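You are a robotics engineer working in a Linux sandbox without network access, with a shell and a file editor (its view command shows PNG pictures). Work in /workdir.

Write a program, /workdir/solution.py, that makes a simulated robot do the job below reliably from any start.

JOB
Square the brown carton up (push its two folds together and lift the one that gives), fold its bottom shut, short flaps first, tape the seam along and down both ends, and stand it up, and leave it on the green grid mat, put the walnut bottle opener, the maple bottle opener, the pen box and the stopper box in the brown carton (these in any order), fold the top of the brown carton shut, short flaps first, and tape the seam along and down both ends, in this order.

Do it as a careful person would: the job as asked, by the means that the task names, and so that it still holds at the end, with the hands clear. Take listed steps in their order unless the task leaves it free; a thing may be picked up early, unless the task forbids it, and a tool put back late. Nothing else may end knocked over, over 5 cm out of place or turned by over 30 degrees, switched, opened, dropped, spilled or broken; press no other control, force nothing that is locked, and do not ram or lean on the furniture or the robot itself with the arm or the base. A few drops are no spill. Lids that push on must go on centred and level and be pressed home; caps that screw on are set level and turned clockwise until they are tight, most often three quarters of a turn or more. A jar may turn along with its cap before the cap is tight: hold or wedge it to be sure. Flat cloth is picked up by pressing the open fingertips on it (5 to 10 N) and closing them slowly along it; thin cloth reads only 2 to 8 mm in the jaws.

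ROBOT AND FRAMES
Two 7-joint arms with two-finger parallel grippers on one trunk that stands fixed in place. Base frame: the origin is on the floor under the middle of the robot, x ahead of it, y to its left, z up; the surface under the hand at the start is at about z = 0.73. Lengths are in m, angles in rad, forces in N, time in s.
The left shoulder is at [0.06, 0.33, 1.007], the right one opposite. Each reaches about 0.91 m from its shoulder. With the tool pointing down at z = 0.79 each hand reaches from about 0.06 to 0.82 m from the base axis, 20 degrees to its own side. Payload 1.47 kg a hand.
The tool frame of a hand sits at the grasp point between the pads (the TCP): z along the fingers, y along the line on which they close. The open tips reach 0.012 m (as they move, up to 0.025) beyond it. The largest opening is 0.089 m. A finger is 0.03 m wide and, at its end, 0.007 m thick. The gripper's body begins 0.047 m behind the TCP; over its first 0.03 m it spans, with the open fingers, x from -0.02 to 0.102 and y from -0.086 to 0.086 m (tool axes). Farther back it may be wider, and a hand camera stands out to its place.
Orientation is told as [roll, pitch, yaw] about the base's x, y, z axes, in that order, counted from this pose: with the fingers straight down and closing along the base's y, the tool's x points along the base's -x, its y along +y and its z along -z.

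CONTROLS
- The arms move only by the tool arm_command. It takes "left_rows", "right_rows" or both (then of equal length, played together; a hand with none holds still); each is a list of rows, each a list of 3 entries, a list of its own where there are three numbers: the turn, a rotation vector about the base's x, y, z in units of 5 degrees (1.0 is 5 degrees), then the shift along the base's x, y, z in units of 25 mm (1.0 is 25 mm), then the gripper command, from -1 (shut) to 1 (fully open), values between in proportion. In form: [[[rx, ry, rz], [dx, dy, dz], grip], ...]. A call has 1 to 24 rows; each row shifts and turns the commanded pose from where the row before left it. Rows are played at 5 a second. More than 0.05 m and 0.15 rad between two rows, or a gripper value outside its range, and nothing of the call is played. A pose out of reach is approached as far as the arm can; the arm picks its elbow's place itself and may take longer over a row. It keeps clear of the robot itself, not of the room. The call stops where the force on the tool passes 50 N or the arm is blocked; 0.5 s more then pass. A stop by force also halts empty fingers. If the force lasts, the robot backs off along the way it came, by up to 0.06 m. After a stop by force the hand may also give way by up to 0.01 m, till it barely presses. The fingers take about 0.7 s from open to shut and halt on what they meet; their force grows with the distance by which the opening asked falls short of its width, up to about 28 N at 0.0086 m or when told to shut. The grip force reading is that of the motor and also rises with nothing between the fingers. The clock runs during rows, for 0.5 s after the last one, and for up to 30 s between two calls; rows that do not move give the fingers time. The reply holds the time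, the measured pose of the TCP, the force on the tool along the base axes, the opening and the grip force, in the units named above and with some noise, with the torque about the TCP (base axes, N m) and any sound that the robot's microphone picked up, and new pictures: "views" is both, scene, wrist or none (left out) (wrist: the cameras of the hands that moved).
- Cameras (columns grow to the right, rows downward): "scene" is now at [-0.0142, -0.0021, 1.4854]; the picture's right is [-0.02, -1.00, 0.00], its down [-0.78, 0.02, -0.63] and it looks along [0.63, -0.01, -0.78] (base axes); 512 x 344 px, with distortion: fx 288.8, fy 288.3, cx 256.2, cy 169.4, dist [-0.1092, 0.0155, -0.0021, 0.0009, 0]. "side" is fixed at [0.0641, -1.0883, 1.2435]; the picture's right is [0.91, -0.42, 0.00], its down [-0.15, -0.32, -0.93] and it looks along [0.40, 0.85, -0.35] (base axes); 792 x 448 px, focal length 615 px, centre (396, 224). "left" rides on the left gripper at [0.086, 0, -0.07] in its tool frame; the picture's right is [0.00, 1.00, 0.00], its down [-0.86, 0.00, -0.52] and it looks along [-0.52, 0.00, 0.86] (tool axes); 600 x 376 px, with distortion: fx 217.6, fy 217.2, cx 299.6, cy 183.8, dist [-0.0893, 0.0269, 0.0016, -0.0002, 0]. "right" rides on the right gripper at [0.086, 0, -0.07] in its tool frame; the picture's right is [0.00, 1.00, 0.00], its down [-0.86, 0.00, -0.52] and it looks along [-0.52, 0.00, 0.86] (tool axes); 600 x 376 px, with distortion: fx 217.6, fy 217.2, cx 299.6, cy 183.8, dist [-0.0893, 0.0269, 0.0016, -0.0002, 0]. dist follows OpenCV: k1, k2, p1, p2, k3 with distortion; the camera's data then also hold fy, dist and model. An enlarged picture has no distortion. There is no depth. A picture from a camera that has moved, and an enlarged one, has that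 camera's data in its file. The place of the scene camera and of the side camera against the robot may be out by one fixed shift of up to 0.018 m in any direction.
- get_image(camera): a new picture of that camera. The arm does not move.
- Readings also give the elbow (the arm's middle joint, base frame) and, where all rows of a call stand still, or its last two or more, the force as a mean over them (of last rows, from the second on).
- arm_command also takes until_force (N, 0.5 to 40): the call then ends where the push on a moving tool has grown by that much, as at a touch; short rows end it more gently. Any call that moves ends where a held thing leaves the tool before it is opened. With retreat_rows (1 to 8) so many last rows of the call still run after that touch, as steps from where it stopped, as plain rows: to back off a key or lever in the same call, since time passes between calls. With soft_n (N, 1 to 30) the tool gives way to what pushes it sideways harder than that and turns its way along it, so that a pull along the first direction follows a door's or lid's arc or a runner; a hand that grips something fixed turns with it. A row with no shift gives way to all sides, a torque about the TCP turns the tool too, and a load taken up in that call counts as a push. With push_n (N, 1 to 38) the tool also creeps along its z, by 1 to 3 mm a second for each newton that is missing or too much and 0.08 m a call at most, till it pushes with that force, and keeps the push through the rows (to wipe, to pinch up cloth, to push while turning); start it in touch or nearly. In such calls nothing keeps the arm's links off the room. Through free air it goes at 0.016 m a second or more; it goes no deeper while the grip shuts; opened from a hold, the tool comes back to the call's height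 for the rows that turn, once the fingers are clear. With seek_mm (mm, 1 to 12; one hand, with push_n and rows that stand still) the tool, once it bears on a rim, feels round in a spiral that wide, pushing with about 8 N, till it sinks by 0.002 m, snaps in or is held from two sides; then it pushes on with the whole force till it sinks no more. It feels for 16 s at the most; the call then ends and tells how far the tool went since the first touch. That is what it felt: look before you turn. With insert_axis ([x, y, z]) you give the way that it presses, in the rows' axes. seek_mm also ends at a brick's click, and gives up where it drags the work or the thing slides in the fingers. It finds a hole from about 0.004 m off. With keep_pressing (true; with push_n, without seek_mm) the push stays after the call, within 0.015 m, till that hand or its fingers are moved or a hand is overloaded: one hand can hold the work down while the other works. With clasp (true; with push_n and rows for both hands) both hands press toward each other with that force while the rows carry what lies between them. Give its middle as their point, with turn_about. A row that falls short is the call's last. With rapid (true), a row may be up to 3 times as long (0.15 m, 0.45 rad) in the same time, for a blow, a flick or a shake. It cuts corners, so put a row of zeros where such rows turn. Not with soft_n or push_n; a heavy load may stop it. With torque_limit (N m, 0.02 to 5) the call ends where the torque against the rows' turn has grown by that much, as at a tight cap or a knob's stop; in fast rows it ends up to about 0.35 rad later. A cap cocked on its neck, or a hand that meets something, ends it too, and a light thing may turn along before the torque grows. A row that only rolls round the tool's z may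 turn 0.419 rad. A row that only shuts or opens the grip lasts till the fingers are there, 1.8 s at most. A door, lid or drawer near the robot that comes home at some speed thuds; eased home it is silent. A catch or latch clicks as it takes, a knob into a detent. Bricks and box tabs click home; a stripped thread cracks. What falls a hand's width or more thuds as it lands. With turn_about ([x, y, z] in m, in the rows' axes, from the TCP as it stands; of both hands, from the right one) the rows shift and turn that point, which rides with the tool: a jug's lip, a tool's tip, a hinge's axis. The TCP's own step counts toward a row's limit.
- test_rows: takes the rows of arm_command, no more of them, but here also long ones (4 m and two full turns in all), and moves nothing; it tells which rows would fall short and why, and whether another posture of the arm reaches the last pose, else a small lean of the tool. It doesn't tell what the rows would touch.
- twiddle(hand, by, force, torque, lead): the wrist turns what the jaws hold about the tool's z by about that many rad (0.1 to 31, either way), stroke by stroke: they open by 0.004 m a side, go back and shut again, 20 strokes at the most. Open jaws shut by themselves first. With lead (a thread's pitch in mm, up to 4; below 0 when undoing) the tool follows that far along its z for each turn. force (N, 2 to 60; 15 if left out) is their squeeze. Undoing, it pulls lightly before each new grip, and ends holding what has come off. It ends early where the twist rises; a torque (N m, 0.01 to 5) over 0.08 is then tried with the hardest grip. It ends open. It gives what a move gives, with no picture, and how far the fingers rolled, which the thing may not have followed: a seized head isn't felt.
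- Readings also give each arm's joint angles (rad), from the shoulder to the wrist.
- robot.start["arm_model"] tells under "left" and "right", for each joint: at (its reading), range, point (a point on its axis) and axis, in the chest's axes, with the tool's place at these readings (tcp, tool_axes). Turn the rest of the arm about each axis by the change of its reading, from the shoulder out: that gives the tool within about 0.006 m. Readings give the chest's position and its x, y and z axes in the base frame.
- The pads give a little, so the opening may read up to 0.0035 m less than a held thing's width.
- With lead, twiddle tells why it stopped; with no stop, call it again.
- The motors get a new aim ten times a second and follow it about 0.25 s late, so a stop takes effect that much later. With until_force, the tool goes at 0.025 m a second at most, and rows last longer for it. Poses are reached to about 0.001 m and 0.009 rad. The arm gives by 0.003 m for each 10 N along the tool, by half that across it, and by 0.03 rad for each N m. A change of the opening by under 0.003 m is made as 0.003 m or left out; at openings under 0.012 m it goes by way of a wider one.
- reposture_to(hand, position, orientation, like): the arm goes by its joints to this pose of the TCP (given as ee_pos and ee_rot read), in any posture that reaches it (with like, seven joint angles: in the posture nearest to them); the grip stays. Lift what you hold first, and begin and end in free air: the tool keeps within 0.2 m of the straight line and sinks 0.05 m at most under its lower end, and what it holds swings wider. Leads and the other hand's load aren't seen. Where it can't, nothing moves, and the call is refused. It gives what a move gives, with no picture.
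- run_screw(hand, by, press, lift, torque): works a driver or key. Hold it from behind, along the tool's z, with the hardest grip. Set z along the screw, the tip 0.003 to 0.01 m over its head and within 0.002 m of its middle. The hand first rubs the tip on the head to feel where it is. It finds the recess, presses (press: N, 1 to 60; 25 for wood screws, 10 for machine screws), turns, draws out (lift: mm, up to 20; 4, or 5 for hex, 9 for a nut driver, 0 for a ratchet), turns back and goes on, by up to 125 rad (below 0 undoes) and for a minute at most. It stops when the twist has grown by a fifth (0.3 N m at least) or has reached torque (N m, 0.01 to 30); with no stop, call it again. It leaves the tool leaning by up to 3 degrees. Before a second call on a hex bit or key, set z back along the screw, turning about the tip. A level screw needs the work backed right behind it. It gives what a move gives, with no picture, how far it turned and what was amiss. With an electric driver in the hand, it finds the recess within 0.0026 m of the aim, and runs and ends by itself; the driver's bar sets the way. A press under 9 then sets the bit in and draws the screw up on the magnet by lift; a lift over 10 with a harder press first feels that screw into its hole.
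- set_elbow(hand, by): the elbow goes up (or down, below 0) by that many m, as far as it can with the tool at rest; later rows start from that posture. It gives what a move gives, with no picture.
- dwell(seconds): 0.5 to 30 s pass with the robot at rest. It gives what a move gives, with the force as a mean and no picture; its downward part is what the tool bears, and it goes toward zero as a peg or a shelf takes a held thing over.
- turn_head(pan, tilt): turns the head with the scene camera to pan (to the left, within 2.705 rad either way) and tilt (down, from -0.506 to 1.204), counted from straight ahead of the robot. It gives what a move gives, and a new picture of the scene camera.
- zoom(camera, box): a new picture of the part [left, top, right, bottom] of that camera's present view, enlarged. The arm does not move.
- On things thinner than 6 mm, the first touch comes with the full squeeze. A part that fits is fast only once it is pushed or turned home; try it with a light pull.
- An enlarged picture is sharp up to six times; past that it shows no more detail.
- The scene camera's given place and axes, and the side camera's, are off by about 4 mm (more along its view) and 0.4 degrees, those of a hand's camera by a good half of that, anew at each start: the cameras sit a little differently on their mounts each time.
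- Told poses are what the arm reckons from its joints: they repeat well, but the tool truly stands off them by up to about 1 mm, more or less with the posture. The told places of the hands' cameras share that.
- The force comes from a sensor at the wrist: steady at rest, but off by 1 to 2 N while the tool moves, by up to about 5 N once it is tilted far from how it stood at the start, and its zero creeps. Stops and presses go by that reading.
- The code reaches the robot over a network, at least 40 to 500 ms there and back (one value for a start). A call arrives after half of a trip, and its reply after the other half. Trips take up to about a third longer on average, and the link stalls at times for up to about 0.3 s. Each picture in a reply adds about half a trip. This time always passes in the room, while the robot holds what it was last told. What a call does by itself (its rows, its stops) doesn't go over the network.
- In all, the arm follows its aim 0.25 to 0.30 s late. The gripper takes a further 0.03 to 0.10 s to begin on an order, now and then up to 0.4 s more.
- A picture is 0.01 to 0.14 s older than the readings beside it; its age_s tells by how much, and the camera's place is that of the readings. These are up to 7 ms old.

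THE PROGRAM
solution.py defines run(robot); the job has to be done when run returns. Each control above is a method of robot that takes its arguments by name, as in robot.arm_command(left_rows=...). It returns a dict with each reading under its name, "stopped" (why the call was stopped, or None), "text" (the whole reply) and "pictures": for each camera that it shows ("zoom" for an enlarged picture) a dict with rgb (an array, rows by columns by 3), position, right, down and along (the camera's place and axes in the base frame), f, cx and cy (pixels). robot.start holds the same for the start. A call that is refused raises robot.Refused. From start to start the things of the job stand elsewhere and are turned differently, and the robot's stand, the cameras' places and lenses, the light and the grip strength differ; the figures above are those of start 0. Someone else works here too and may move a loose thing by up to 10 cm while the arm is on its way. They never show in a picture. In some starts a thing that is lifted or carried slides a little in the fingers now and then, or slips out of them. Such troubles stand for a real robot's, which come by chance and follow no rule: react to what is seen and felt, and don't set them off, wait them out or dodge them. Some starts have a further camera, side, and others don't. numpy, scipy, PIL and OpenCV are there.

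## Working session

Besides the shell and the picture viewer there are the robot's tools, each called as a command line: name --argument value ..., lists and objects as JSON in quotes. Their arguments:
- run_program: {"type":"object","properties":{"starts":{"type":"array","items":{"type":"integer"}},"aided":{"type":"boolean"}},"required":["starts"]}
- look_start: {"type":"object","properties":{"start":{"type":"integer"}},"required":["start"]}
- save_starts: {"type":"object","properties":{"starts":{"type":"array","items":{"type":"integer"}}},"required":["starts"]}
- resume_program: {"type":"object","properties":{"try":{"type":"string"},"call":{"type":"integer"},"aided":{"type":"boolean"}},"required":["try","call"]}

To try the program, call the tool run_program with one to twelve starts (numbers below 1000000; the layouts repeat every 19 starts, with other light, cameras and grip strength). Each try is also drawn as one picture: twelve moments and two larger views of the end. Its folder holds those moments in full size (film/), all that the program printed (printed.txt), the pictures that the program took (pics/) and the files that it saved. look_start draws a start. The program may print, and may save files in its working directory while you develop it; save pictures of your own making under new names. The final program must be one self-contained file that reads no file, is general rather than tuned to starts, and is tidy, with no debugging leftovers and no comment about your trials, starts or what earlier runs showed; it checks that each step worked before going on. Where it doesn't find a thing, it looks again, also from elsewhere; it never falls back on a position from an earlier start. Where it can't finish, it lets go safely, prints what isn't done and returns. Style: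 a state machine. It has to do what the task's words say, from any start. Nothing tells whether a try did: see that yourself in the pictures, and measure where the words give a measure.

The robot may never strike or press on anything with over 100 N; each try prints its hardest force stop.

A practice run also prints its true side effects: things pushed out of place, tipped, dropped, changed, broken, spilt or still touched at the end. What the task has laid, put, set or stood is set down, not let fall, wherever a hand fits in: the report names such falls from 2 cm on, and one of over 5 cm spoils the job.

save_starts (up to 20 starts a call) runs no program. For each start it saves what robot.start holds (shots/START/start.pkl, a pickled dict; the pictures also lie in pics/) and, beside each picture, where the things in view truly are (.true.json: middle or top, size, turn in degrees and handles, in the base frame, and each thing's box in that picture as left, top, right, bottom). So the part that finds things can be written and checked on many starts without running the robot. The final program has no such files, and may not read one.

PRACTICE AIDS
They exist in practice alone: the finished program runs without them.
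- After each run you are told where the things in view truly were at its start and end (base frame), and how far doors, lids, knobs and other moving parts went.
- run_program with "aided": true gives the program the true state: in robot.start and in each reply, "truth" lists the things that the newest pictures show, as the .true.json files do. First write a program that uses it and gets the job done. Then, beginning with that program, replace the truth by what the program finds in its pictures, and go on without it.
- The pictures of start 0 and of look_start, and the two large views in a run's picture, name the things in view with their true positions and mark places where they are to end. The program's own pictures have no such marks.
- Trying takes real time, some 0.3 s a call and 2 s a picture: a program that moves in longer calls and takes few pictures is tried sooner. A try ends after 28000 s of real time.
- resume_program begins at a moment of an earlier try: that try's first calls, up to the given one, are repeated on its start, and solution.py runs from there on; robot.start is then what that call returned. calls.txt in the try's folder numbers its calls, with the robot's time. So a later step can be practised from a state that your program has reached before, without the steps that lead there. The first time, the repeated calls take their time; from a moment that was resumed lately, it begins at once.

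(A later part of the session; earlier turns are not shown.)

```bash
cd /workdir && sed -n 1,420p src/d_job.py
```

```text
# ---------------------------------------------------------------- the job

STEPS = ('square the carton', 'fold and tape its bottom', 'stand it up on the mat',
         *(f'put the {name} in' for name in GOODS), 'fold and tape its top', 'leave the tape gun in its place')

# The state that takes over after trouble in a state; any other state is tried again.
FALLBACK = {
    'survey': 'review_mat',
    **dict.fromkeys(('make_room', 'square', 'upend', 'overfold'), 'review'),
    **dict.fromkeys(('short_flaps', 'straighten', 'long_flaps', 'shut', 'check_tape', 'turn_over', 'shift_carton'), 'review_carton'),
    **dict.fromkeys(('first_end', 'seam', 'last_end', 'down_end'), 'leave_seam'),
    **dict.fromkeys(('take_gun', 'lift_gun', 'put_gun'), 'review_gun'),
    **dict.fromkeys(('pick', 'fetch', 'stow'), 'review_goods'),
}
MOST_VISITS = 7


class Job:
    """The state machine: each state is a method that returns the name of the next one."""

    def __init__(self, robot):
        self.robot = robot
        self.arms = Arms(robot)
        self.eyes = Eyes(robot, self.arms)
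        self.visits = Counter()
        self.done = set()
        self.mat = self.box = self.work = None
        self.upright = self.barred = self.holding_flaps = False
        # The gun: where it lies and belongs; the hand's lean on it, and its pose as planned with and as first seen.
        self.gun = self.gun_home = self.hold = self.first_seen = None
        self.lean = UPRIGHT
        # Taping: each hand's force in free air, the height at which the roller presses, and where the seam ends.
        self.free = {}
        self.ride = self.far = None
        # The goods still to pack and their places; a free spot within easy reach; how the present one is held.
        self.waiting, self.goods = list(GOODS), {}
        self.spot = self.choice = self.held = None

    def step(self, state):
        where = state, self.upright, len(self.waiting)
        self.visits[where] += 1
        if self.visits[where] > MOST_VISITS:
            return 'give_up'
        try:
            return getattr(self, state)()
        except (Trouble, self.robot.Refused) as trouble:
            print(f'{state}: {trouble}')
            return FALLBACK.get(state, state)

    # -- after trouble

    def back_off(self, *hands):
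        """Lowers what the hands hold till it stands, opens them a little, draws them back and parks them."""
        arms = self.arms
        for hand in hands:
            arms.sync(hand)
            if arms.loads.pop(hand, None):
                arms.shift(hand, (TABLE - arms.point[hand][2]) * EZ, step=0.005, touch=4)
        arms.move(**{hand: [Aim(width=min(arms.width(hand) + 0.02, WIDEST), rows=4)] for hand in hands})
        back = {hand: arms.point[hand] - 0.04 * arms.axes[hand][:, 2] for hand in hands if arms.point[hand][2] < 1.04}
        if back:
            with suppress(Trouble, self.robot.Refused):
                arms.move(step=0.02, **{hand: [Aim(point), Aim(vec(*point[:2], max(1.04, point[2])))] for hand, point in back.items()})
        arms.park(*hands)

    def review_mat(self):
        for hand in HANDS[::-1]:
            self.arms.swing_to(hand, LOOKOUT[hand], HAND_DOWN, POSTURE['lookout'][hand])
        return 'survey'

    def review(self):
        """Sees how far the carton has been opened and stood up."""
        self.back_off(*HANDS)
        self.box = self.eyes.any_carton(self.mat)
        if self.box.point[2] > TABLE:
            return 'overfold'
        return 'upend' if self.box.shear > 35 else 'make_room'

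    def review_carton(self):
        """Sees where the carton stands and how far its flaps are folded."""
        self.back_off(*HANDS)
        self.holding_flaps = False
        self.box, flaps = self.eyes.standing_carton(self.box, OPEN, SHORTS_IN, HALF_SHUT, SHUT, camera='any')
        if abs(self.box.shear - 90) > 8 and max(flaps) < 25 and not self.upright:
            return 'overfold'
        if apart(self.box, self.work) > 0.03:
            return 'shift_carton'
        if self.upright and self.waiting:
            return 'pick'
        if min(flaps) > 75:
            return 'check_tape'
        if min(flaps) > 22:
            return 'shut'
        return 'straighten' if self.barred else 'short_flaps'

    def review_gun(self):
        if 'right' in self.arms.loads:
            return 'put_gun'
        self.back_off('right')
        self.gun = self.eyes.gun(self.gun_home, (0.25, 0.3), 'scene' if self.holding_flaps else 'any')
        return 'take_gun'

    def review_goods(self):
        arms, name = self.arms, self.waiting[0]
        if 'left' in arms.loads:
            arms.go('left', Aim(vec(*arms.point['left'][:2], self.hub()[2])), step=0.02)
            return 'fetch'
        over_carton = clearance(self.box, (2 * HALF_WIDE, 2 * HALF_LONG), arms.point['left'][None]) < 0.02
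        self.back_off('left')
        try:
            self.goods[name] = self.find_good(name)
        except Trouble:
            if not over_carton:
                raise
            print(f'the {name} fell over the carton and is not on the table')
            self.done.add(f'put the {self.waiting.pop(0)} in')
        return 'review_carton'

    def give_up(self):
        """Sets down what the hands hold and takes them away."""
        last = [move for hand, move in zip(HANDS, (self.fetch, self.put_gun)) if hand in self.arms.loads]
        for move in (*last, lambda: self.back_off(*HANDS)):
            with suppress(Trouble, self.robot.Refused):
                move()
        print('Not done:', '; '.join(step for step in STEPS if step not in self.done))
        return 'stop'

    # -- looking round

    def see_carton(self, *expected):
        """Finds the standing carton anew; it has to be square, at the work place, and its upper flaps about as expected."""
        box, flaps = self.eyes.standing_carton(self.box, *expected)
        self.box = Place(*box.point, box.yaw)
        if abs(box.shear - 90) > 8 or np.abs(flaps - np.array(expected)).min(axis=0).max() > 25:
            raise Trouble('the carton is not folded as it should be')
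        if apart(box, self.work) > 0.035:
            raise Trouble('the carton is not at the work place')
        return self.box

    def find_good(self, name):
        return self.eyes.good(name, Place(*self.mat.at(0.04, 0.38, 0), 0), (0.28, 0.33), 'any')

    def survey(self):
        """Sees the mat with each hand's camera from both sides, which trues the cameras."""
        arms, eyes = self.arms, self.eyes
        lane = {'left': 0.05, 'right': -0.3}
        arms.move(**{hand: [Aim(vec(0.45, lane[hand], 1.03), HAND_DOWN, WIDEST)] for hand in HANDS})
        views = [eyes.glance(hand) for hand in HANDS]
        for hand in HANDS:
            arms.swing_to(hand, vec(0.62, lane[hand], 1.03), tool(-EZ, EX), POSTURE['park'][hand])
            views.append(eyes.glance(hand))
        arms.park(*HANDS)
        eyes.face_table()
        self.mat = eyes.calibrate(views)
        return 'find_things'

    def find_things(self):
        self.goods = {name: self.find_good(name) for name in GOODS}
        self.gun = self.gun_home = self.eyes.gun(Place(*self.mat.at(0, -0.35, 0), 0), (0.2, 0.16), 'any')
        self.box = Place(*self.mat.at(0, 0.075, 0), 0, FLAT_SHEAR)
        return 'make_room'

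    def obstacles(self):
        shapes = [good_shape(name, place) for name, place in self.goods.items()] + [gun_shape(self.gun_home)]
        return np.vstack([footprint(shape) for shape in shapes])

    def goods_edge(self):
        """The y of the goods' rightmost corner."""
        return min(good_shape(name, place)[0][:, 1].min() for name, place in self.goods.items())

    def work_place(self, slack, z):
        """Where both hands reach the carton best, at most some way before the middle of the mat, and clear of the goods."""
        x, y, _ = self.mat.point
        return Place(np.clip(0.55, x - slack, x + 0.04),
                     np.clip(-0.15, y - 0.04, min(y + 0.09, self.goods_edge() - 0.145)), z, WORK_YAW)

    # -- squaring

    def make_room(self):
        """Slides the flat carton till there is room for the fingers at both of its folds."""
        arms, mat, obstacles = self.arms, self.mat.point, self.obstacles()
        flat = self.box = self.eyes.lying_carton(self.box, 'any')
        centre = flat.at(0, -0.075, 0)

        def moved(x, y, yaw):
            return Place(*(centre + vec(x, y, 0)), flat.yaw + yaw)

        def room(place):
            away = FLAT[1] / 2 + 0.023
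            gaps = [clearance(Place(*place.at(0, side * away, 0), place.yaw), (0.1, 0.03), obstacles) for side in (1, -1)]
            return min(*gaps, arms.spare_reach('left', Aim(place.at(0, away, 0.17), HAND_DOWN)))

        def depth(place):
            return prism(place, rectangle(*FLAT), 0, 0)[:, 0].max()

        def merit(slide):
            place = moved(*slide)
            swept = min(clearance(moved(*(share * slide)), FLAT, obstacles) for share in (0.25, 0.5, 0.75, 1))
            if swept < least or depth(place) > deepest or place.point[0] < mat[0] - 0.09:
                return -1
            return min(room(place), 0.016) - 0.04 * np.linalg.norm(slide[:2]) - 0.0001 * abs(slide[2]) - 0.00005 * abs(place.yaw)

        now = moved(0, 0, 0)
        if room(now) > 0.005:
            return 'square'
        least, deepest = min(0.005, clearance(now, FLAT, obstacles)), max(depth(now), mat[0] + 0.14)
        goal = moved(*max(vec(*product(np.arange(-0.1, 0.045, 0.01), np.arange(-0.08, 0.085, 0.01), range(-16, 17, 4))), key=merit))
        if room(goal) < room(now) + 0.003:
            if room(now) > 0:
                return 'square'
            raise Trouble('there is no room at the folds of the flat carton')
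        top = (2 * BOARD + tip_reach(0.08)) * EZ
        arms.go('right', Aim(centre + 0.2 * EZ, tool(-EZ, flat.ex), 0.08), Aim(centre + top + 0.03 * EZ))
        arms.go('right', Aim(centre + top + 0.004 * EZ), step=0.015, rest=3)
        arms.press('right', -EZ, 8, arms.force('right'), 2500, 0.015)
        arms.go('right', Aim(arms.point['right'] + goal.point - centre, tool(-EZ, goal.ex)), step=0.005, swing=0.03)
        arms.shift('right', 0.15 * EZ)
        arms.park('right')
        return 'make_room'

    def square(self):
        """Pushes the folds together with the sides of the fingers till the carton gives, and opens it past square."""
        arms, mat, flat = self.arms, self.mat.point, self.box
        corner = flat.at(0, -0.11, 0)
        fold = {'left': flat.at(0, 0.11, 0), 'right': corner + 0.15 * (sin(flat.shear) * EZ - cos(flat.shear) * flat.ey)}
        out = {hand: SIDE[hand] * flat.ey for hand in HANDS}
        beside = {hand: vec(*fold[hand][:2], max(TABLE, fold[hand][2] - 0.012)) + 0.021 * out[hand] for hand in HANDS}
        for hand in HANDS:
            arms.swing_to(hand, beside[hand] + 0.17 * EZ, tool(-EZ, out[hand]), POSTURE['fold'][hand])
        if apart(flat, self.eyes.lying_carton(flat, 'left')) > 0.012:
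            raise Trouble('the flat carton has been moved')
        arms.move(**{hand: [Aim(beside[hand] + 0.08 * EZ, width=0.05)] for hand in HANDS})
        arms.approach(**{hand: [Aim(beside[hand] + 0.025 * EZ)] for hand in HANDS})
        arms.shift('left', -0.003 * out['left'])
        if not arms.shift('right', -0.026 * out['right'], step=0.001, touch=4):
            raise Trouble('the folds were not where they were seen')
        arms.shift('right', -0.005 * out['right'], rest=2)

        contact = vec(-0.015, 0, 0.018)
        axes = dict(arms.axes)
        offset = {hand: arms.point[hand] + axes[hand] @ contact - fold[hand] for hand in HANDS}
        left_end = min(self.goods_edge() - 0.065, max(0.0, mat[1] + 0.11))
        stage = vec(np.clip(0.57 + 0.4 * left_end, mat[0] - 0.08, mat[0] + 0.09), left_end - 0.22, TABLE)

        def hold(opened, raised, lean, carried):
            """Both hands at the folds, with the carton opened and its front wall raised about their corner."""
            yaw = turn(EZ, -flat.yaw * carried)
            along, pivot = yaw @ flat.ey, corner + (stage - corner) * carried
            left = pivot + yaw @ offset['left'] + 0.22 * (cos(raised) * along + sin(raised) * EZ)
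            right = pivot + yaw @ offset['right'] + 0.15 * (sin(opened - raised) * EZ - cos(opened - raised) * along)
            left_axes, right_axes = turn(np.cross(EZ, along), lean) @ yaw @ axes['left'], yaw @ axes['right']
            return Aim(left - left_axes @ contact, left_axes), Aim(right - right_axes @ contact, right_axes)

        def through(*keys):
            for begin, end in zip(vec(*keys), vec(*keys)[1:]):
                count = int(np.abs((end - begin) * [1, 1, 1, 40]).max() / 2.5) + 1
                left, right = zip(*(hold(*key) for key in np.linspace(begin, end, count + 1)[1:]))
                arms.move(left=left, right=right)
            return np.linalg.norm(arms.force('left'))

        # The carton gives most readily while its folds are about level; if it holds out, they are rocked.
        shut, level = (flat.shear, 0, 0, 0), (52, 22, 0, 0)
        if through(shut, level) > 16 and through(level, (58, 18, 0, 0), (58, 30, 0, 0), level) > 16:
            through(level, shut)
            raise Trouble('the carton did not give')
        through(level, (65, 36, 8, 0.5), (90, 45, 10, 1), (115, 52, 10, 1), (105, 42, 14, 1), (98, 25, 22, 1), (95, 8, 24, 1))
        arms.shift('right', -0.06 * EY, step=0.004)
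        arms.shift('left', 0.025 * EY, step=0.003)
        arms.move(left=[Aim(arms.point['left'] + vec(0, 0.03, 0.12)), Aim(arms.point['left'] + vec(-0.05, 0.12, 0.25))],
                  right=[Aim(arms.point['right'] + vec(0, -0.03, 0.08)), Aim(arms.point['right'] + vec(0, -0.1, 0.15))])
        arms.park('right')
        self.box = Place(stage[0], stage[1] + 0.11, TABLE, 0, 60)
        return 'upend'

    def upend(self):
        """Takes the lying carton by its upper bottom flap and stands it on its top flaps."""
        arms = self.arms
        box = self.eyes.lying_carton(self.box)
        if box.shear < 35:
            raise Trouble('the carton has not stayed open')
        hinge = box.at(-HALF_HIGH, 0.04 - HALF_WIDE * cos(box.shear), 0.15 * sin(box.shear) + 0.005)

        def pitched(degrees):
            return box.axes @ turn(EY, degrees) @ turn(EZ, -45) @ tool(EX, -EY)

        flap = hinge + box.axes @ vec(-0.064, 0, 0.003)
        raised = hinge + box.axes @ turn(EY, 25) @ vec(-0.064, 0, 0)
        ahead = pitched(25)[:, 2]
        arms.swing_to('left', vec(0.52, flap[1] + 0.03, 1.02), pitched(25), POSTURE['upend'])
        arms.go('left', Aim(flap - 0.07 * ahead + 0.07 * EZ, width=0.08), Aim(flap - 0.06 * ahead), Aim(flap), step=0.02)
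        arms.go('left', *(Aim(flap + (raised - flap) * k, width=0.08 * (1 - k), rows=2) for k in (0.25, 0.5, 0.75, 1)),
                rest=4)
        x = 0.06 + max(self.mat.point[0] - 0.085, min(box.point[0], 0.55)) - box.point[0]
        y = 0.07 - HALF_WIDE * cos(box.shear)
        arms.go('left', Aim(raised + 0.02 * box.ex + 0.07 * EZ, pitched(45)), Aim(box.at(x - 0.02, y, 0.27), pitched(80)),
                Aim(box.at(x + 0.005, y, 0.27), pitched(100)), step=0.01, swing=0.05)
        arms.go('left', Aim(box.at(x + 0.005, y, 0.249)), Aim(box.at(x, y, 0.239), pitched(90)), step=0.005, swing=0.05)
        arms.go('left', Aim(width=0.04, rows=4), Aim(box.at(x, y + 0.05, 0.30)), Aim(box.at(x - 0.05, y + 0.25, 0.33)), step=0.025)
        centre = box.at(x - HALF_WIDE * sin(box.shear), y - 0.04, ON_FLAPS - TABLE)
        self.box = Place(*centre, box.yaw, box.shear)
        return 'overfold'

    def overfold(self):
        """Bends the upright creases past square, so that they stay so, and sets the carton at the work place."""
        arms = self.arms
        box, _ = self.eyes.standing_carton(self.box, OPEN)

        def hold(place, lift):
            axes = turn(EZ, place.shear - 90) @ leaning(place.ex, -place.ex, 15)
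            return {hand: Aim(place.at(0, SIDE[hand] * HALF_LONG, 0.101 + lift), axes) for hand in HANDS}

        for hand, aim in hold(box, 0.085).items():
            arms.swing_to(hand, aim.point, aim.axes, POSTURE['pinch'][hand])
        arms.move(step=0.02, **{hand: [Aim(width=0.05, rows=2), aim, Aim(width=0, rows=5)] for hand, aim in hold(box, 0).items()})
        work = self.work_place(0.06, box.point[2])
        near = box.point - 0.02 * EX
        keys = [hold(box, 0.01)] + [hold(Place(*near, box.yaw, shear), 0.01) for shear in (140, 90)]
        keys += [hold(Place(*(near + (work.point - near) * k), box.yaw + (work.yaw - box.yaw) * k), 0.01)
                 for k in np.linspace(0.2, 1, 5)]
        arms.move(step=0.015, swing=0.06, **{hand: [key[hand] for key in keys] for hand in HANDS})
        arms.move(step=0.005, **{hand: [aim, Aim(width=0.04, rows=4)] for hand, aim in hold(work, 0).items()})
        arms.move(step=0.02, **{hand: [aim] for hand, aim in hold(work, 0.06).items()})
        self.box = self.work = work
        return 'short_flaps'

    # -- flaps

    def short_flaps(self):
        """Folds both short flaps against each other; the right hand's open fingers end holding both down."""
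        arms = self.arms
        box = self.see_carton(OPEN, SHORTS_IN)
        self.done.add('square the carton')

        def on_flap(side, x, angle, radius, gap):
            """A point over the outer face of a short flap."""
            gap += BOARD / 2
            return box.at(x, side * (HALF_LONG - radius * sin(angle) + gap * cos(angle)),
                          HALF_HIGH - 0.004 + radius * cos(angle) + gap * sin(angle))

        def left(angle, radius=0.0, gap=0.0):
            lean = np.interp(angle, [40, 90], [20, 38])
            axes = leaning(box.ey, box.ey, lean)
            tip = on_flap(1, 0.018, angle, radius + np.interp(angle, [0, 55], [0.06, 0.041]), gap + FINGER_HALF * abs(cos(angle + lean)))
            return Aim(tip - tip_reach(0) * axes[:, 2], axes, 0)

        def right(angle, radius=0.0, gap=0.0):
            tip = on_flap(-1, 0.018, angle, radius + np.interp(angle, [0, 55, 90], [0.065, 0.056, 0.067]), gap)
            return Aim(tip + WIDEST / 2 * box.ey + tip_reach(WIDEST) * EZ, tool(-EZ, box.ex), WIDEST)

        arms.wind('left', Aim(box.at(0.018, HALF_LONG + 0.06, 0.19), left(0).axes, 0))
        arms.wind('right', right(0, 0.082, 0.015))
        arms.move(left=[left(0, 0.042, 0.02)], right=[right(0, 0.047, 0.015)])
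        arms.move(left=[left(0, 0, 0.015)], right=[right(0, 0, 0.015)], step=0.02)
        both = np.linspace(0, 55, 12)
        if arms.move(left=[left(a) for a in both], right=[right(a) for a in both], touch=12):
            self.barred = True
            raise Trouble('the short flaps are barred')
        arms.go('left', *(left(a) for a in np.linspace(60, 96, 8)))
        arms.go('right', *(right(a) for a in np.linspace(60, 93, 8)), rest=2)
        arms.go('left', Aim(arms.point['left'] + 0.02 * EZ + 0.01 * box.ey), Aim(box.at(0.0, HALF_LONG + 0.06, 0.15)), step=0.02)
        return 'long_flaps'

    def straighten(self):
        """Bends each long flap back a little, since one that leans in bars the way of the short ones."""
        arms, box = self.arms, self.box
        self.barred = False

        def pinch(side, angle, lift=0.0, width=None):
            roll = turn(box.ey, -side * angle)
            return Aim(box.at(side * HALF_WIDE, 0, HALF_HIGH) + roll @ ((FLAP + lift) * EZ), roll @ tool(-EZ, -box.ey), width)

        above = pinch(1, 0, 0.07)
        arms.swing_to('right', above.point, above.axes, POSTURE['fold']['right'])
        for side in (1, -1):
            arms.go('right', pinch(side, 0, 0.07, 0.05), pinch(side, 0), Aim(width=0, rows=5), pinch(side, -16), pinch(side, -3),
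                    Aim(width=0.05, rows=4), pinch(side, 0, 0.07), step=0.02, swing=0.05)
        return 'review_carton'

    def crease(self, hand, angle, back=0.0, lift=0.0, width=None):
        """A hand at the end of a long flap: the left hand takes the near one, the right hand the far one."""
        side, box = SIDE[hand], self.box
        roll = turn(box.ey, side * angle)
        axes = roll @ leaning(side * box.ey, side * box.ey, 57)
        point = box.at(-side * HALF_WIDE, side * 0.106, HALF_HIGH) + roll @ (0.064 * EZ)
        return Aim(point - back * axes[:, 2] + lift * EZ, axes, width)

    def long_flaps(self):
        """Creases each long flap with a pinch, so that it stays leaning in over the short ones."""
        arms, box = self.arms, self.box
        for hand in HANDS:
            if hand == 'right':
                arms.go(hand, Aim(arms.point[hand] + 0.11 * EZ), self.crease(hand, 18, 0.0, 0.06, 0.07), step=0.03)
            arms.go(hand, self.crease(hand, 18, 0.015, 0.05, 0.07), self.crease(hand, 18), Aim(width=0, rows=5), step=0.02)
            arms.go(hand, *(self.crease(hand, angle) for angle in np.linspace(22, 68, 11)))
        arms.move(**{hand: [self.crease(hand, angle) for angle in np.linspace(63, 42, 5)] for hand in HANDS})
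        arms.move(step=0.02, **{hand: [Aim(width=0.03, rows=3), self.crease(hand, 42, 0.08)] for hand in HANDS})
        arms.move(**{hand: [Aim(box.at(0, SIDE[hand] * 0.24, 0.2), leaning(box.ex, SIDE[hand] * box.ey, 20))] for hand in HANDS})
        return 'shut'

    def shut(self):
        """Presses both long flaps flat with the left hand's fingers astride the seam, and holds them so."""
        arms = self.arms
        box = self.see_carton(HALF_SHUT, SHUT)
        axes = leaning(-box.ey, box.ey, 40)

        def astride(angle, lift=0.0):
            width = min(WIDEST, 2 * (HALF_WIDE - 0.057 * sin(angle) + BOARD / 2 * cos(angle)))
            tips = box.at(0, 0.075, HALF_HIGH + 0.057 * cos(angle) + BOARD / 2 * sin(angle) + lift)
            return Aim(tips - axes @ vec(-0.015, 0, tip_reach(width)), axes, width)

        arms.go('left', Aim(box.at(0, 0.2, 0.2), axes, WIDEST), astride(36, 0.04), rest=2)
        self.free['left'] = arms.force('left')
        arms.go('left', astride(36), *(astride(angle) for angle in np.linspace(40, 90, 13)), astride(90, -0.007), step=0.015, rest=2)
        self.press_flaps()
        self.holding_flaps = True
        return 'take_gun'

    def press_flaps(self):
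```

```bash
cd /workdir && sed -n 420,820p src/d_job.py
```

```text
    def press_flaps(self):
        self.arms.press('left', -EZ, 17, self.free['left'], 1800, 0.015)

    # -- tape

    def gun_grasp(self, gun, lift=0.0, tip=0.0, width=None):
        """The right hand at the handle of the gun, which may be lifted, or tipped onto its right rim."""
        grip = gun_grip(gun, *self.lean)
        rim, tipped = gun.at(0, -0.055, -GUN_HEIGHT), turn(gun.ex, tip)
        point = rim + tipped @ (grip.point - rim) - lift * grip.axes[:, 2]
        return self.arms.reachable('right', Aim(point, tipped @ grip.axes, width))

    def least_lean(self, gun):
        """The pitch and roll of the most upright grip on the gun that the arm reaches."""
        for lean in sorted(product(range(-20, 31, 10), range(-30, 31, 10)), key=lambda lean: np.hypot(lean[0], 2 * lean[1])):
            if self.arms.spare_reach('right', gun_grip(gun, *lean)) > 0.02:
                return lean
        raise Trouble('the tape gun is out of reach')

    def gun_ready(self):
        """The pose beside the carton in which the wrist is already bent back, and its joint angles."""
        joints = vec(*POSTURE['tape'])
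        joints[0] += self.box.point[1] + 0.2
        return Aim(*self.arms.chain['right'].forward(joints)[:2]), joints

    def roller(self, along, over, tilt):
        """The right hand's pose that puts the roller at a place in the seam's plane, with the handle leaning ahead."""
        box = self.box
        gun = turn(-box.ex, tilt) @ np.column_stack([-EZ, -box.ey, -box.ex])
        return Aim(box.at(0, along, TOP + over) + gun @ (self.hold.point - GUN_ROLLER), gun @ self.hold.axes)

    def roller_place(self):
        """Where the roller is, in the numbers that roller() takes."""
        point, axes = self.arms.pose('right')
        gun = self.box.axes.T @ axes @ self.hold.axes.T
        _, along, height = self.box.local(point) - gun @ (self.hold.point - GUN_ROLLER)
        return along, height - TOP, np.arctan2(-gun[1, 0], -gun[2, 0]) / DEG

    def see_hold(self):
        """Takes account of how the gun has shifted in the fingers, unless that is too much to tape with."""
        _, _, deeper, pitch, _ = self.eyes.gun_in_hand() - self.first_seen
        if abs(pitch) > 6.5 or abs(deeper) > 0.008:
            raise Trouble('the tape gun has turned in the fingers')
        trust = pitch ** 2 / (pitch ** 2 + 2 ** 2)
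        self.hold = Aim(GUN_GRASP + trust * deeper * EZ, turn(EY, trust * pitch) @ GUN_HOLD)

    def find_gun_below(self, gun):
        grip = gun_grip(gun, *self.lean)
        view = Aim(grip.point + grip.axes @ vec(-0.04, 0, -0.147), grip.axes, WIDEST)
        self.arms.go('right', self.arms.reachable('right', view), step=0.03)
        return self.eyes.gun(gun, camera='right')

    def take_gun(self):
        arms = self.arms
        self.lean = self.least_lean(self.gun)
        above = self.gun_grasp(self.gun, 0.16)
        arms.go('right', Aim(vec(min(above.point[0] - 0.05, 0.6), min(above.point[1], self.box.point[1] - 0.28), 1.05)))
        arms.swing_to('right', above.point, above.axes, POSTURE['gun'])
        gun = self.find_gun_below(self.gun)
        self.lean = self.least_lean(gun)
        if gun_moved(gun, self.gun) and self.lean == UPRIGHT:
            self.gun_home = gun
        self.gun = gun
        arms.go('right', self.gun_grasp(gun, 0.12, width=0.05), self.gun_grasp(gun, 0.06), step=0.02)
        arms.approach(right=[self.gun_grasp(gun)])
        self.done.discard(STEPS[-1])
        arms.grasp('right', GUN, 0.018, 0.03)
        if not self.holding_flaps or self.lean != UPRIGHT or gun_moved(gun, self.gun_home):
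            arms.go('right', self.gun_grasp(gun, 0.02), step=0.005)
            arms.go('right', self.gun_grasp(gun, 0.16), step=0.02)
            return 'put_gun'
        self.first_seen = self.eyes.gun_in_hand()
        return 'lift_gun'

    def lift_gun(self):
        """The gun's weight twists it in the fingers most while it is level, so it is tipped on the table and carried so."""
        arms, gun = self.arms, self.gun
        ready, joints = self.gun_ready()
        arms.go('right', *(self.gun_grasp(gun, 0, share * TIPPED) for share in (0.25, 0.5, 0.75, 1)),
                self.gun_grasp(gun, 0.02, TIPPED), step=0.005, swing=0.06)
        keys = np.linspace((*self.gun_grasp(gun, 0.1, TIPPED).point, gun.yaw - 180, gun.yaw - 90),
                           (*(ready.point + vec(0, 0.06, 0.02)), -115, -170), 5)
        arms.go('right', *(Aim(key[:3], leaning(*(turn(EZ, yaw) @ EX for yaw in key[3:]), TIPPED)) for key in keys),
                step=0.015, swing=0.08)
        arms.swing_to('right', ready.point, ready.axes, joints)
        self.see_hold()
        return 'first_end'

    def first_end(self):
        """Sticks the tape to the right end wall and rolls it up that wall and onto the seam."""
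        arms, box = self.arms, self.box
        wall = -END - ROLLER_RADIUS
        arms.go('right', self.roller(wall - 0.08, 0, -40), self.roller(wall - 0.03, -0.03, -40), step=0.03)
        self.see_hold()
        self.press_flaps()
        arms.go('right', self.roller(wall - 0.008, -TAIL, -40), step=0.01, rest=3)
        free = arms.force('right')
        along = wall - 0.008 + arms.press('right', box.ey, 5.2, free, 900, 0.03)
        edge = along - 0.006
        arms.heard('rip')
        for over, tilt in ((-0.032, -37), (-0.02, -33), (-0.008, -28)):
            arms.go('right', self.roller(along, over, tilt), step=0.004, rest=2)
            along += arms.press('right', box.ey, 5.2, free, 900, 0.008)
        arms.go('right', self.roller(along - 0.001, -0.002, -25), self.roller(edge + 0.0025, 0.009, -20),
                self.roller(edge + 0.005, 0.018, -10), self.roller(edge + 0.03, 0.018, 10), step=0.005, swing=0.1, rest=3)
        if not arms.heard('rip'):
            raise Trouble('the tape did not stick to the end wall')
        self.free['right'] = arms.force('right')
        ride = 0.018 - arms.press('right', -EZ, 5.5, self.free['right'], 3000, 0.016)
        longer = (self.roller_place()[1] - ROLLER_RADIUS) / cos(10)
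        self.hold = Aim(self.hold.point - longer * EX, self.hold.axes)
        self.ride, self.far = ride - longer * cos(10), edge + longer * sin(40) - 2 * wall
        arms.go('right', self.roller(-0.04, self.ride, 10), step=0.005)
        return 'seam'

    def seam(self):
        """The left hand makes way, and the roller goes along the seam, kept pressing."""
        arms, box = self.arms, self.box
        self.holding_flaps = False
        arms.shift('left', 0.025 * EZ, step=0.005)
        arms.go('left', Aim(box.at(0, 0.25, 0.17)), Aim(box.at(0, 0.35, 0.3), width=0.045))
        arms.swing_to('left', ASIDE, leaning(-box.ey, box.ey, 10), POSTURE['aside'])
        for leg in np.split(np.linspace((-0.04, 10), (self.far - 0.022, 65), 16)[1:], 3):
            arms.go('right', *(self.roller(along, self.ride - 0.002 * sin(tilt) ** 2, tilt) for along, tilt in leg), step=0.009, rest=2)
            self.ride -= arms.press('right', -EZ, 5.2, self.free['right'], 1500, 0.01)
        return 'last_end'

    def last_end(self):
        """The left hand holds the carton down by its middle, since the roller is about to push it sideways."""
        arms, box = self.arms, self.box
        back = unit(box.ey - box.ex)
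        axes = leaning(-back, back, 17)
        tips = box.at(0, 0, TOP) - axes @ vec(-FINGER_HALF, 0, tip_reach(0.045))
        arms.go('left', Aim(box.at(0, 0.2, 0.31), axes), Aim(box.at(0, 0.07, 0.21)), Aim(tips + 0.05 * EZ), Aim(tips + 0.004 * EZ), rest=3)
        arms.press('left', -EZ, 13, arms.force('left'), 1500, 0.028)
        return 'down_end'

    def down_end(self):
        """Rolls the tape over the edge and down the left end wall, and tips the gun till its blade cuts."""
        arms, box, far = self.arms, self.box, self.far
        arms.go('right', self.roller(far - 0.012, self.ride - 0.002, 66), self.roller(far - 0.004, 0.004, 67),
                self.roller(far - 0.001, -0.003, 68), self.roller(far - 0.001, -0.01, 70), step=0.003, rest=3)
        wall = far - 0.001 - arms.press('right', -box.ey, 5.2, self.free['right'], 900, 0.016)
        sag = -0.01 - self.roller_place()[1]
        arms.go('right', self.roller(wall, sag - TAIL, 70), step=0.005, rest=2)
        arms.heard('snap')
        for tilt in (50, 41, 37, 32, 27):
            arms.go('right', self.roller(wall + max(0.0015, 0.0273 * sin(66 - tilt) - 0.012), sag - TAIL, tilt), swing=0.06, rest=2)
            if arms.heard('snap'):
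                return 'leave_seam'
        raise Trouble('no cut was heard')

    def leave_seam(self):
        """Takes the gun off the carton, then the left hand unless it holds the flaps, and the gun back the way it came."""
        arms, box = self.arms, self.box
        along, over, tilt = self.roller_place()
        if over < 0.025:
            along += np.sign(along) * np.interp(abs(along), [HALF_LONG - 0.01, END], [0, 0.025])
            tilt = 60 if along > 0.1 else tilt
            arms.go('right', self.roller(along, over + 0.004, tilt), step=0.01)
        if not self.holding_flaps and arms.point['left'][2] < box.point[2] + 0.2:
            arms.shift('left', 0.03 * EZ, step=0.01)
            arms.go('left', Aim(box.at(0, 0.07, 0.21)), Aim(box.at(0, 0.2, 0.31)), Aim(ASIDE))
        way_back = [key for key in ((0.05, 0.07, 40), (-0.1, 0.07, 0), (-0.24, 0.04, -30)) if key[0] < along]
        arms.go('right', self.roller(along, max(over, 0.03), tilt), *(self.roller(*key) for key in way_back), self.gun_ready()[0])
        return 'put_gun' if 'right' in arms.loads else 'review_gun'

    def put_gun(self):
        arms, home = self.arms, self.gun_home
        tip = TIPPED if self.lean == UPRIGHT else 0
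        above = self.gun_grasp(home, 0.18, tip)
        arms.swing_to('right', above.point, above.axes, POSTURE['tipped'])
        arms.go('right', self.gun_grasp(home, 0.03, tip), step=0.02)
        arms.go('right', *(self.gun_grasp(home, 0.006, share * tip) for share in (1, 0.75, 0.5, 0.25, 0)), step=0.008, swing=0.08, rest=2)
        arms.go('right', self.gun_grasp(home, -0.002), step=0.003, touch=7)
        arms.release('right', 0.05)
        arms.go('right', self.gun_grasp(home, 0.07), step=0.02)
        self.gun = self.find_gun_below(home)
        if self.holding_flaps or gun_moved(self.gun, home):
            return 'take_gun'
        self.done.add(STEPS[-1])
        arms.go('right', self.gun_grasp(home, 0.25))
        return 'check_tape'

    def check_tape(self):
        """Looks at the seam and at both end walls; where tape is missing, another strip is laid."""
        arms = self.arms
        box = self.see_carton(SHUT)
        shares = []
        for hand in HANDS:
            out = SIDE[hand] * box.ey
            arms.swing_to(hand, box.at(0, SIDE[hand] * 0.19, 0.15), leaning(out, out - 0.5 * box.ex, 28), POSTURE['fold'][hand])
            arms.go(hand, Aim(width=WIDEST))
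            shares += self.eyes.tape_shares(box, hand)
        arms.move(**{hand: [Aim(box.at(0, SIDE[hand] * 0.27, 0.19))] for hand in HANDS})
        if min(shares) < 0.8:
            print('the tape does not cover the seam and both ends')
            arms.park(*HANDS)
            return 'shut'
        self.done.add('fold and tape its ' + ('top' if self.upright else 'bottom'))
        return 'finish' if self.upright else 'turn_over'

    # -- standing the carton up

    def clasp(self, place, roll, gap):
        """Both hands' fingertips at the end walls of the carton, which is rolled about its length."""
        aims, rolled = {}, turn(place.ey, roll)
        for hand, level in zip(HANDS, (110, 40)):
            pitch = np.interp(roll, [0, level, 180], [22, 0, -54])
            out = SIDE[hand] * place.ey
            axes = rolled @ tool(-cos(pitch) * out - sin(pitch) * EZ, EZ)
            away = END + FINGER_HALF * abs(sin(pitch)) + gap
            over = -0.01 + np.sign(pitch) * FINGER_HALF * (1 - cos(pitch))
            aims[hand] = Aim(place.point + away * out + over * rolled[:, 2] - tip_reach(0.06) * axes[:, 2], axes, 0.06)
        return aims

    def carry(self, box, keys):
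        """Clasps the carton, carries it through some places and rolls, sets it down at the last and lets go."""
        arms = self.arms

        def both(*poses):
            aims = [self.clasp(*pose) for pose in poses]
            return {hand: [aim[hand] for aim in aims] for hand in HANDS}

        for hand, aim in self.clasp(box, 0, 0.06).items():
            arms.swing_to(hand, aim.point + 0.1 * EZ, aim.axes, POSTURE['clasp'][hand])
        arms.move(step=0.025, rest=2, **both((box, 0, 0.05), (box, 0, 0.008)))
        free = {hand: arms.force(hand) for hand in HANDS}
        for gap in np.arange(-0.002, -0.016, -0.002):
            arms.move(step=0.004, rest=2, **both((box, 0, gap)))
            if min(SIDE[hand] * box.ey @ (arms.force(hand) - free[hand]) for hand in HANDS) > 7:
                break
        else:
            raise Trouble('the carton was not between the hands')
        goal, roll = keys[-1]
        keys = [(Place(*box.at(0, 0, 0.025), box.yaw), 0), *keys[:-1], (Place(*goal.at(0, 0, 0.03), goal.yaw), roll)]
        arms.move(step=0.015, swing=0.1, **both(*((*key, gap) for key in keys)))
        arms.move(step=0.005, **both((Place(*goal.at(0, 0, 0.001), goal.yaw), roll, gap)))
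        arms.move(step=0.003, **both((goal, roll, 0.01)))
        arms.move(**{hand: [Aim(aim.point + 0.02 * EZ), Aim(aim.point + 0.22 * EZ)] for hand, aim in self.clasp(goal, roll, 0.04).items()})
        self.box = self.work = goal

    def turn_over(self):
        work = self.work_place(0.042, TABLE + HALF_HIGH + 0.002)
        air = Place(work.point[0] - 0.03, work.point[1], 0.92, work.yaw)
        self.carry(self.see_carton(SHUT), [(air, roll) for roll in range(10, 181, 10)] + [(work, 180)])
        self.upright = True
        self.arms.park(*HANDS)
        self.see_carton(OPEN)
        self.done.add('stand it up on the mat')
        return 'pick'

    def shift_carton(self):
        """Brings a carton that has been moved back to the work place."""
        self.carry(self.box, [(self.work, 0)])
        return 'review_carton'

    # -- filling

    def grip_on(self, name, place, way, pitch, roll):
        """The left hand's pose round a good, with its camera toward one of the good's ends."""
        good = GOODS[name]
        _, wide, high = good.size
        ahead = way * place.ex
        axes = turn(ahead, roll) @ leaning(ahead, -ahead, pitch)
        lowest = max(0.003, high - 0.02 - 0.03 * sin(pitch) - wide * abs(sin(roll)))
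        level = lowest + FINGER_HALF * sin(pitch) + (wide / 2 + 0.007) * abs(sin(roll))
        tips = vec(*place.point[:2], TABLE + level) + good.offset * ahead
        return Aim(tips - tip_reach(wide) * axes[:, 2], axes, wide + 0.022)

    def room_at_carton(self, aim):
        """The gap between the standing carton and a hand in a pose."""
        half = aim.width / 2 + 0.0415
        corners = vec(*([x, y, -0.06] for x in (-0.02, 0.02) for y in (-half, half)),
                      [0.102, 0.025, -0.07], [0.102, -0.025, -0.07], [-0.0625, 0, -0.115], [0, 0.052, -0.12], [0, -0.052, -0.12])
        seen = np.abs(self.box.local(aim.point + corners @ aim.axes.T)[:, :2]) - (HALF_WIDE, HALF_LONG)
        return seen.max(axis=1).min() - 0.005

    def best_grip(self, name, place, pitches, rolls):
        """The way, pitch and roll of the plainest grip that the arm reaches, or None."""
        back = unit((self.arms.chain['left'].points[1] - place.point) * (1, 1, 0))

        def merit(choice):
            aim = self.grip_on(name, place, *choice)
            if self.arms.spare_reach('left', aim) < 0.005 or choice[0] * place.ex @ back > cos(35):
                return -np.inf
            return (1000 * min(self.room_at_carton(aim), 0.012) + 100 * min(self.arms.spare_reach('left', aim), 0.04)
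                    - 0.5 * abs(choice[2]) - 0.1 * choice[1] - choice[0] * place.ex @ back)

        choice = max(product((1, -1), pitches, rolls), key=merit)
        return None if merit(choice) == -np.inf else choice

    def pick(self):
        arms, name = self.arms, self.waiting[0]
        place = self.goods[name]
        choice = self.best_grip(name, place, [GOODS[name].pitch], (0, 7, -7))
        direct = choice is not None and (place is self.spot or self.room_at_carton(self.grip_on(name, place, *choice)) > 0)
        if not direct:
            choice = self.best_grip(name, place, (15, 25, 35, 45), (0, 7, -7, 14, -14))
        if choice is None:
            raise Trouble(f'the {name} is out of reach')
        grip = self.grip_on(name, place, *choice)
        arms.swing_to('left', self.over(grip), grip.axes, POSTURE['fill'])
        arms.go('left', Aim(grip.point - 0.12 * grip.axes[:, 2], width=grip.width))
        seen = self.eyes.good(name, place, camera='left')
        if apart(seen, place) > 0.02:
            raise Trouble(f'the {name} has been moved')
        place = self.goods[name] = Place(*seen.point, place.yaw + (seen.yaw - place.yaw + 90) % 180 - 90)
        grip = self.grip_on(name, place, *choice)
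        arms.go('left', Aim(grip.point - 0.06 * grip.axes[:, 2], grip.axes), step=0.02)
        arms.approach(left=[grip])
        arms.grasp('left', name, GOODS[name].size[2] - 0.004, GOODS[name].size[1] + 0.004)
        self.held = grip.axes.T @ (vec(*place.point[:2], TABLE) - grip.point)
        self.spot = self.spot or place
        self.choice = choice
        arms.go('left', Aim(grip.point + 0.03 * EZ - 0.01 * grip.axes[:, 2]), Aim(self.over(grip)), step=0.025)
        return 'stow' if direct else 'fetch'

    def over(self, grip):
        """A point in free air over a grip."""
        back = unit((self.arms.chain['left'].points[1] - grip.point) * (1, 1, 0))
        return grip.point - 0.1 * grip.axes[:, 2] + 0.11 * EZ + 0.04 * back

    def hub(self):
        """A point in free air beside the carton."""
        return vec(self.box.point[0] - 0.03, self.box.point[1] + 0.33, 0.98)

    def set_down(self, point, slack):
        """Lowers the good to a point, and lets go where it touches unless that is too far above."""
        arms = self.arms
        for touch in (2.5, 4):
            arms.go('left', Aim(rows=2))
            arms.go('left', Aim(point - 0.008 * EZ), step=0.003, touch=touch)
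            if arms.point['left'][2] - point[2] < 0.008:
                break
        if arms.point['left'][2] - point[2] > slack:
            raise Trouble(f'the {self.waiting[0]} met something on its way down')
        arms.release('left', arms.width('left') + 0.009)

    def fetch(self):
        """Lays a good that was out of easy reach where the first one lay."""
        arms, name = self.arms, self.waiting[0]
        way, pitch, _ = self.choice
        place = Place(*self.spot.point, self.spot.yaw + (0 if way * self.spot.ex @ vec(0.9, -0.4, 0) > 0 else 180))
        grip = self.grip_on(name, place, way, pitch, 0)
        arms.swing_to('left', self.over(grip), grip.axes, POSTURE['fill'])
        arms.go('left', Aim(grip.point + 0.08 * EZ), Aim(grip.point + 0.04 * EZ), step=0.025)
        self.set_down(grip.point, 0.05)
        arms.go('left', Aim(grip.point - 0.06 * grip.axes[:, 2]), Aim(self.over(grip)), step=0.025)
        self.goods[name] = self.spot = place
        return 'pick'

    def stow(self):
        """Lays the good in its berth: the stopper box on the floor at one end, the others on each other at the other."""
        arms, name = self.arms, self.waiting[0]
        good = GOODS[name]
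        arms.swing_to('left', self.hub(), leaning(-self.box.ey, self.box.ey, 30), POSTURE['fill'])
        box = self.see_carton(OPEN)

        def axes(pitch, roll, yaw):
            return turn(EZ, yaw) @ turn(box.ey, roll) @ leaning(-box.ey, box.ey, pitch)

        under = sum(other.size[2] for key, other in GOODS.items()
                    if key not in self.waiting and other.berth[1] * good.berth[1] > 0)
        level = -HALF_HIGH + 1.5 * BOARD + under + good.size[1] / 2 * abs(sin(good.roll))
        berth = axes(good.pitch, good.roll, BERTH_YAW)
        down = box.at(*good.berth, level) - berth @ self.held
        along = min(0.02, box.local(down)[1])
        way_in = [Aim(box.at(0, along, 0.205), axes(30, 0, 0)), Aim(box.at(0, along, 0.105), axes(max(17, good.pitch), 0, 0)),
                  Aim(down + 0.03 * EZ, berth)]
        arms.go('left', way_in[0], rest=2)
        try:
            if arms.go('left', *way_in[1:], step=0.008, swing=0.04, touch=5):
                raise Trouble(f'the {name} met something on its way into the carton')
            self.set_down(down, 0.02)
            arms.shift('left', -0.012 * berth[:, 2], step=0.015)
        finally:
            way_out = [aim for aim in way_in[:0:-1] if aim.point[2] > arms.point['left'][2]]
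            arms.go('left', *way_out, way_in[0], step=0.015, swing=0.06)
        self.done.add(f'put the {self.waiting.pop(0)} in')
        self.eyes.peek('inside', ['left'])  # DEV
        arms.go('left', Aim(self.hub()))
        if self.waiting:
            return 'pick'
        arms.park('left')
        return 'short_flaps'

    def finish(self):
        self.arms.park(*HANDS)
        print('The job is done.')
        return 'stop'


def run(robot):
    job, state = Job(robot), 'survey'
    while state != 'stop':
        state = job.step(state)
```

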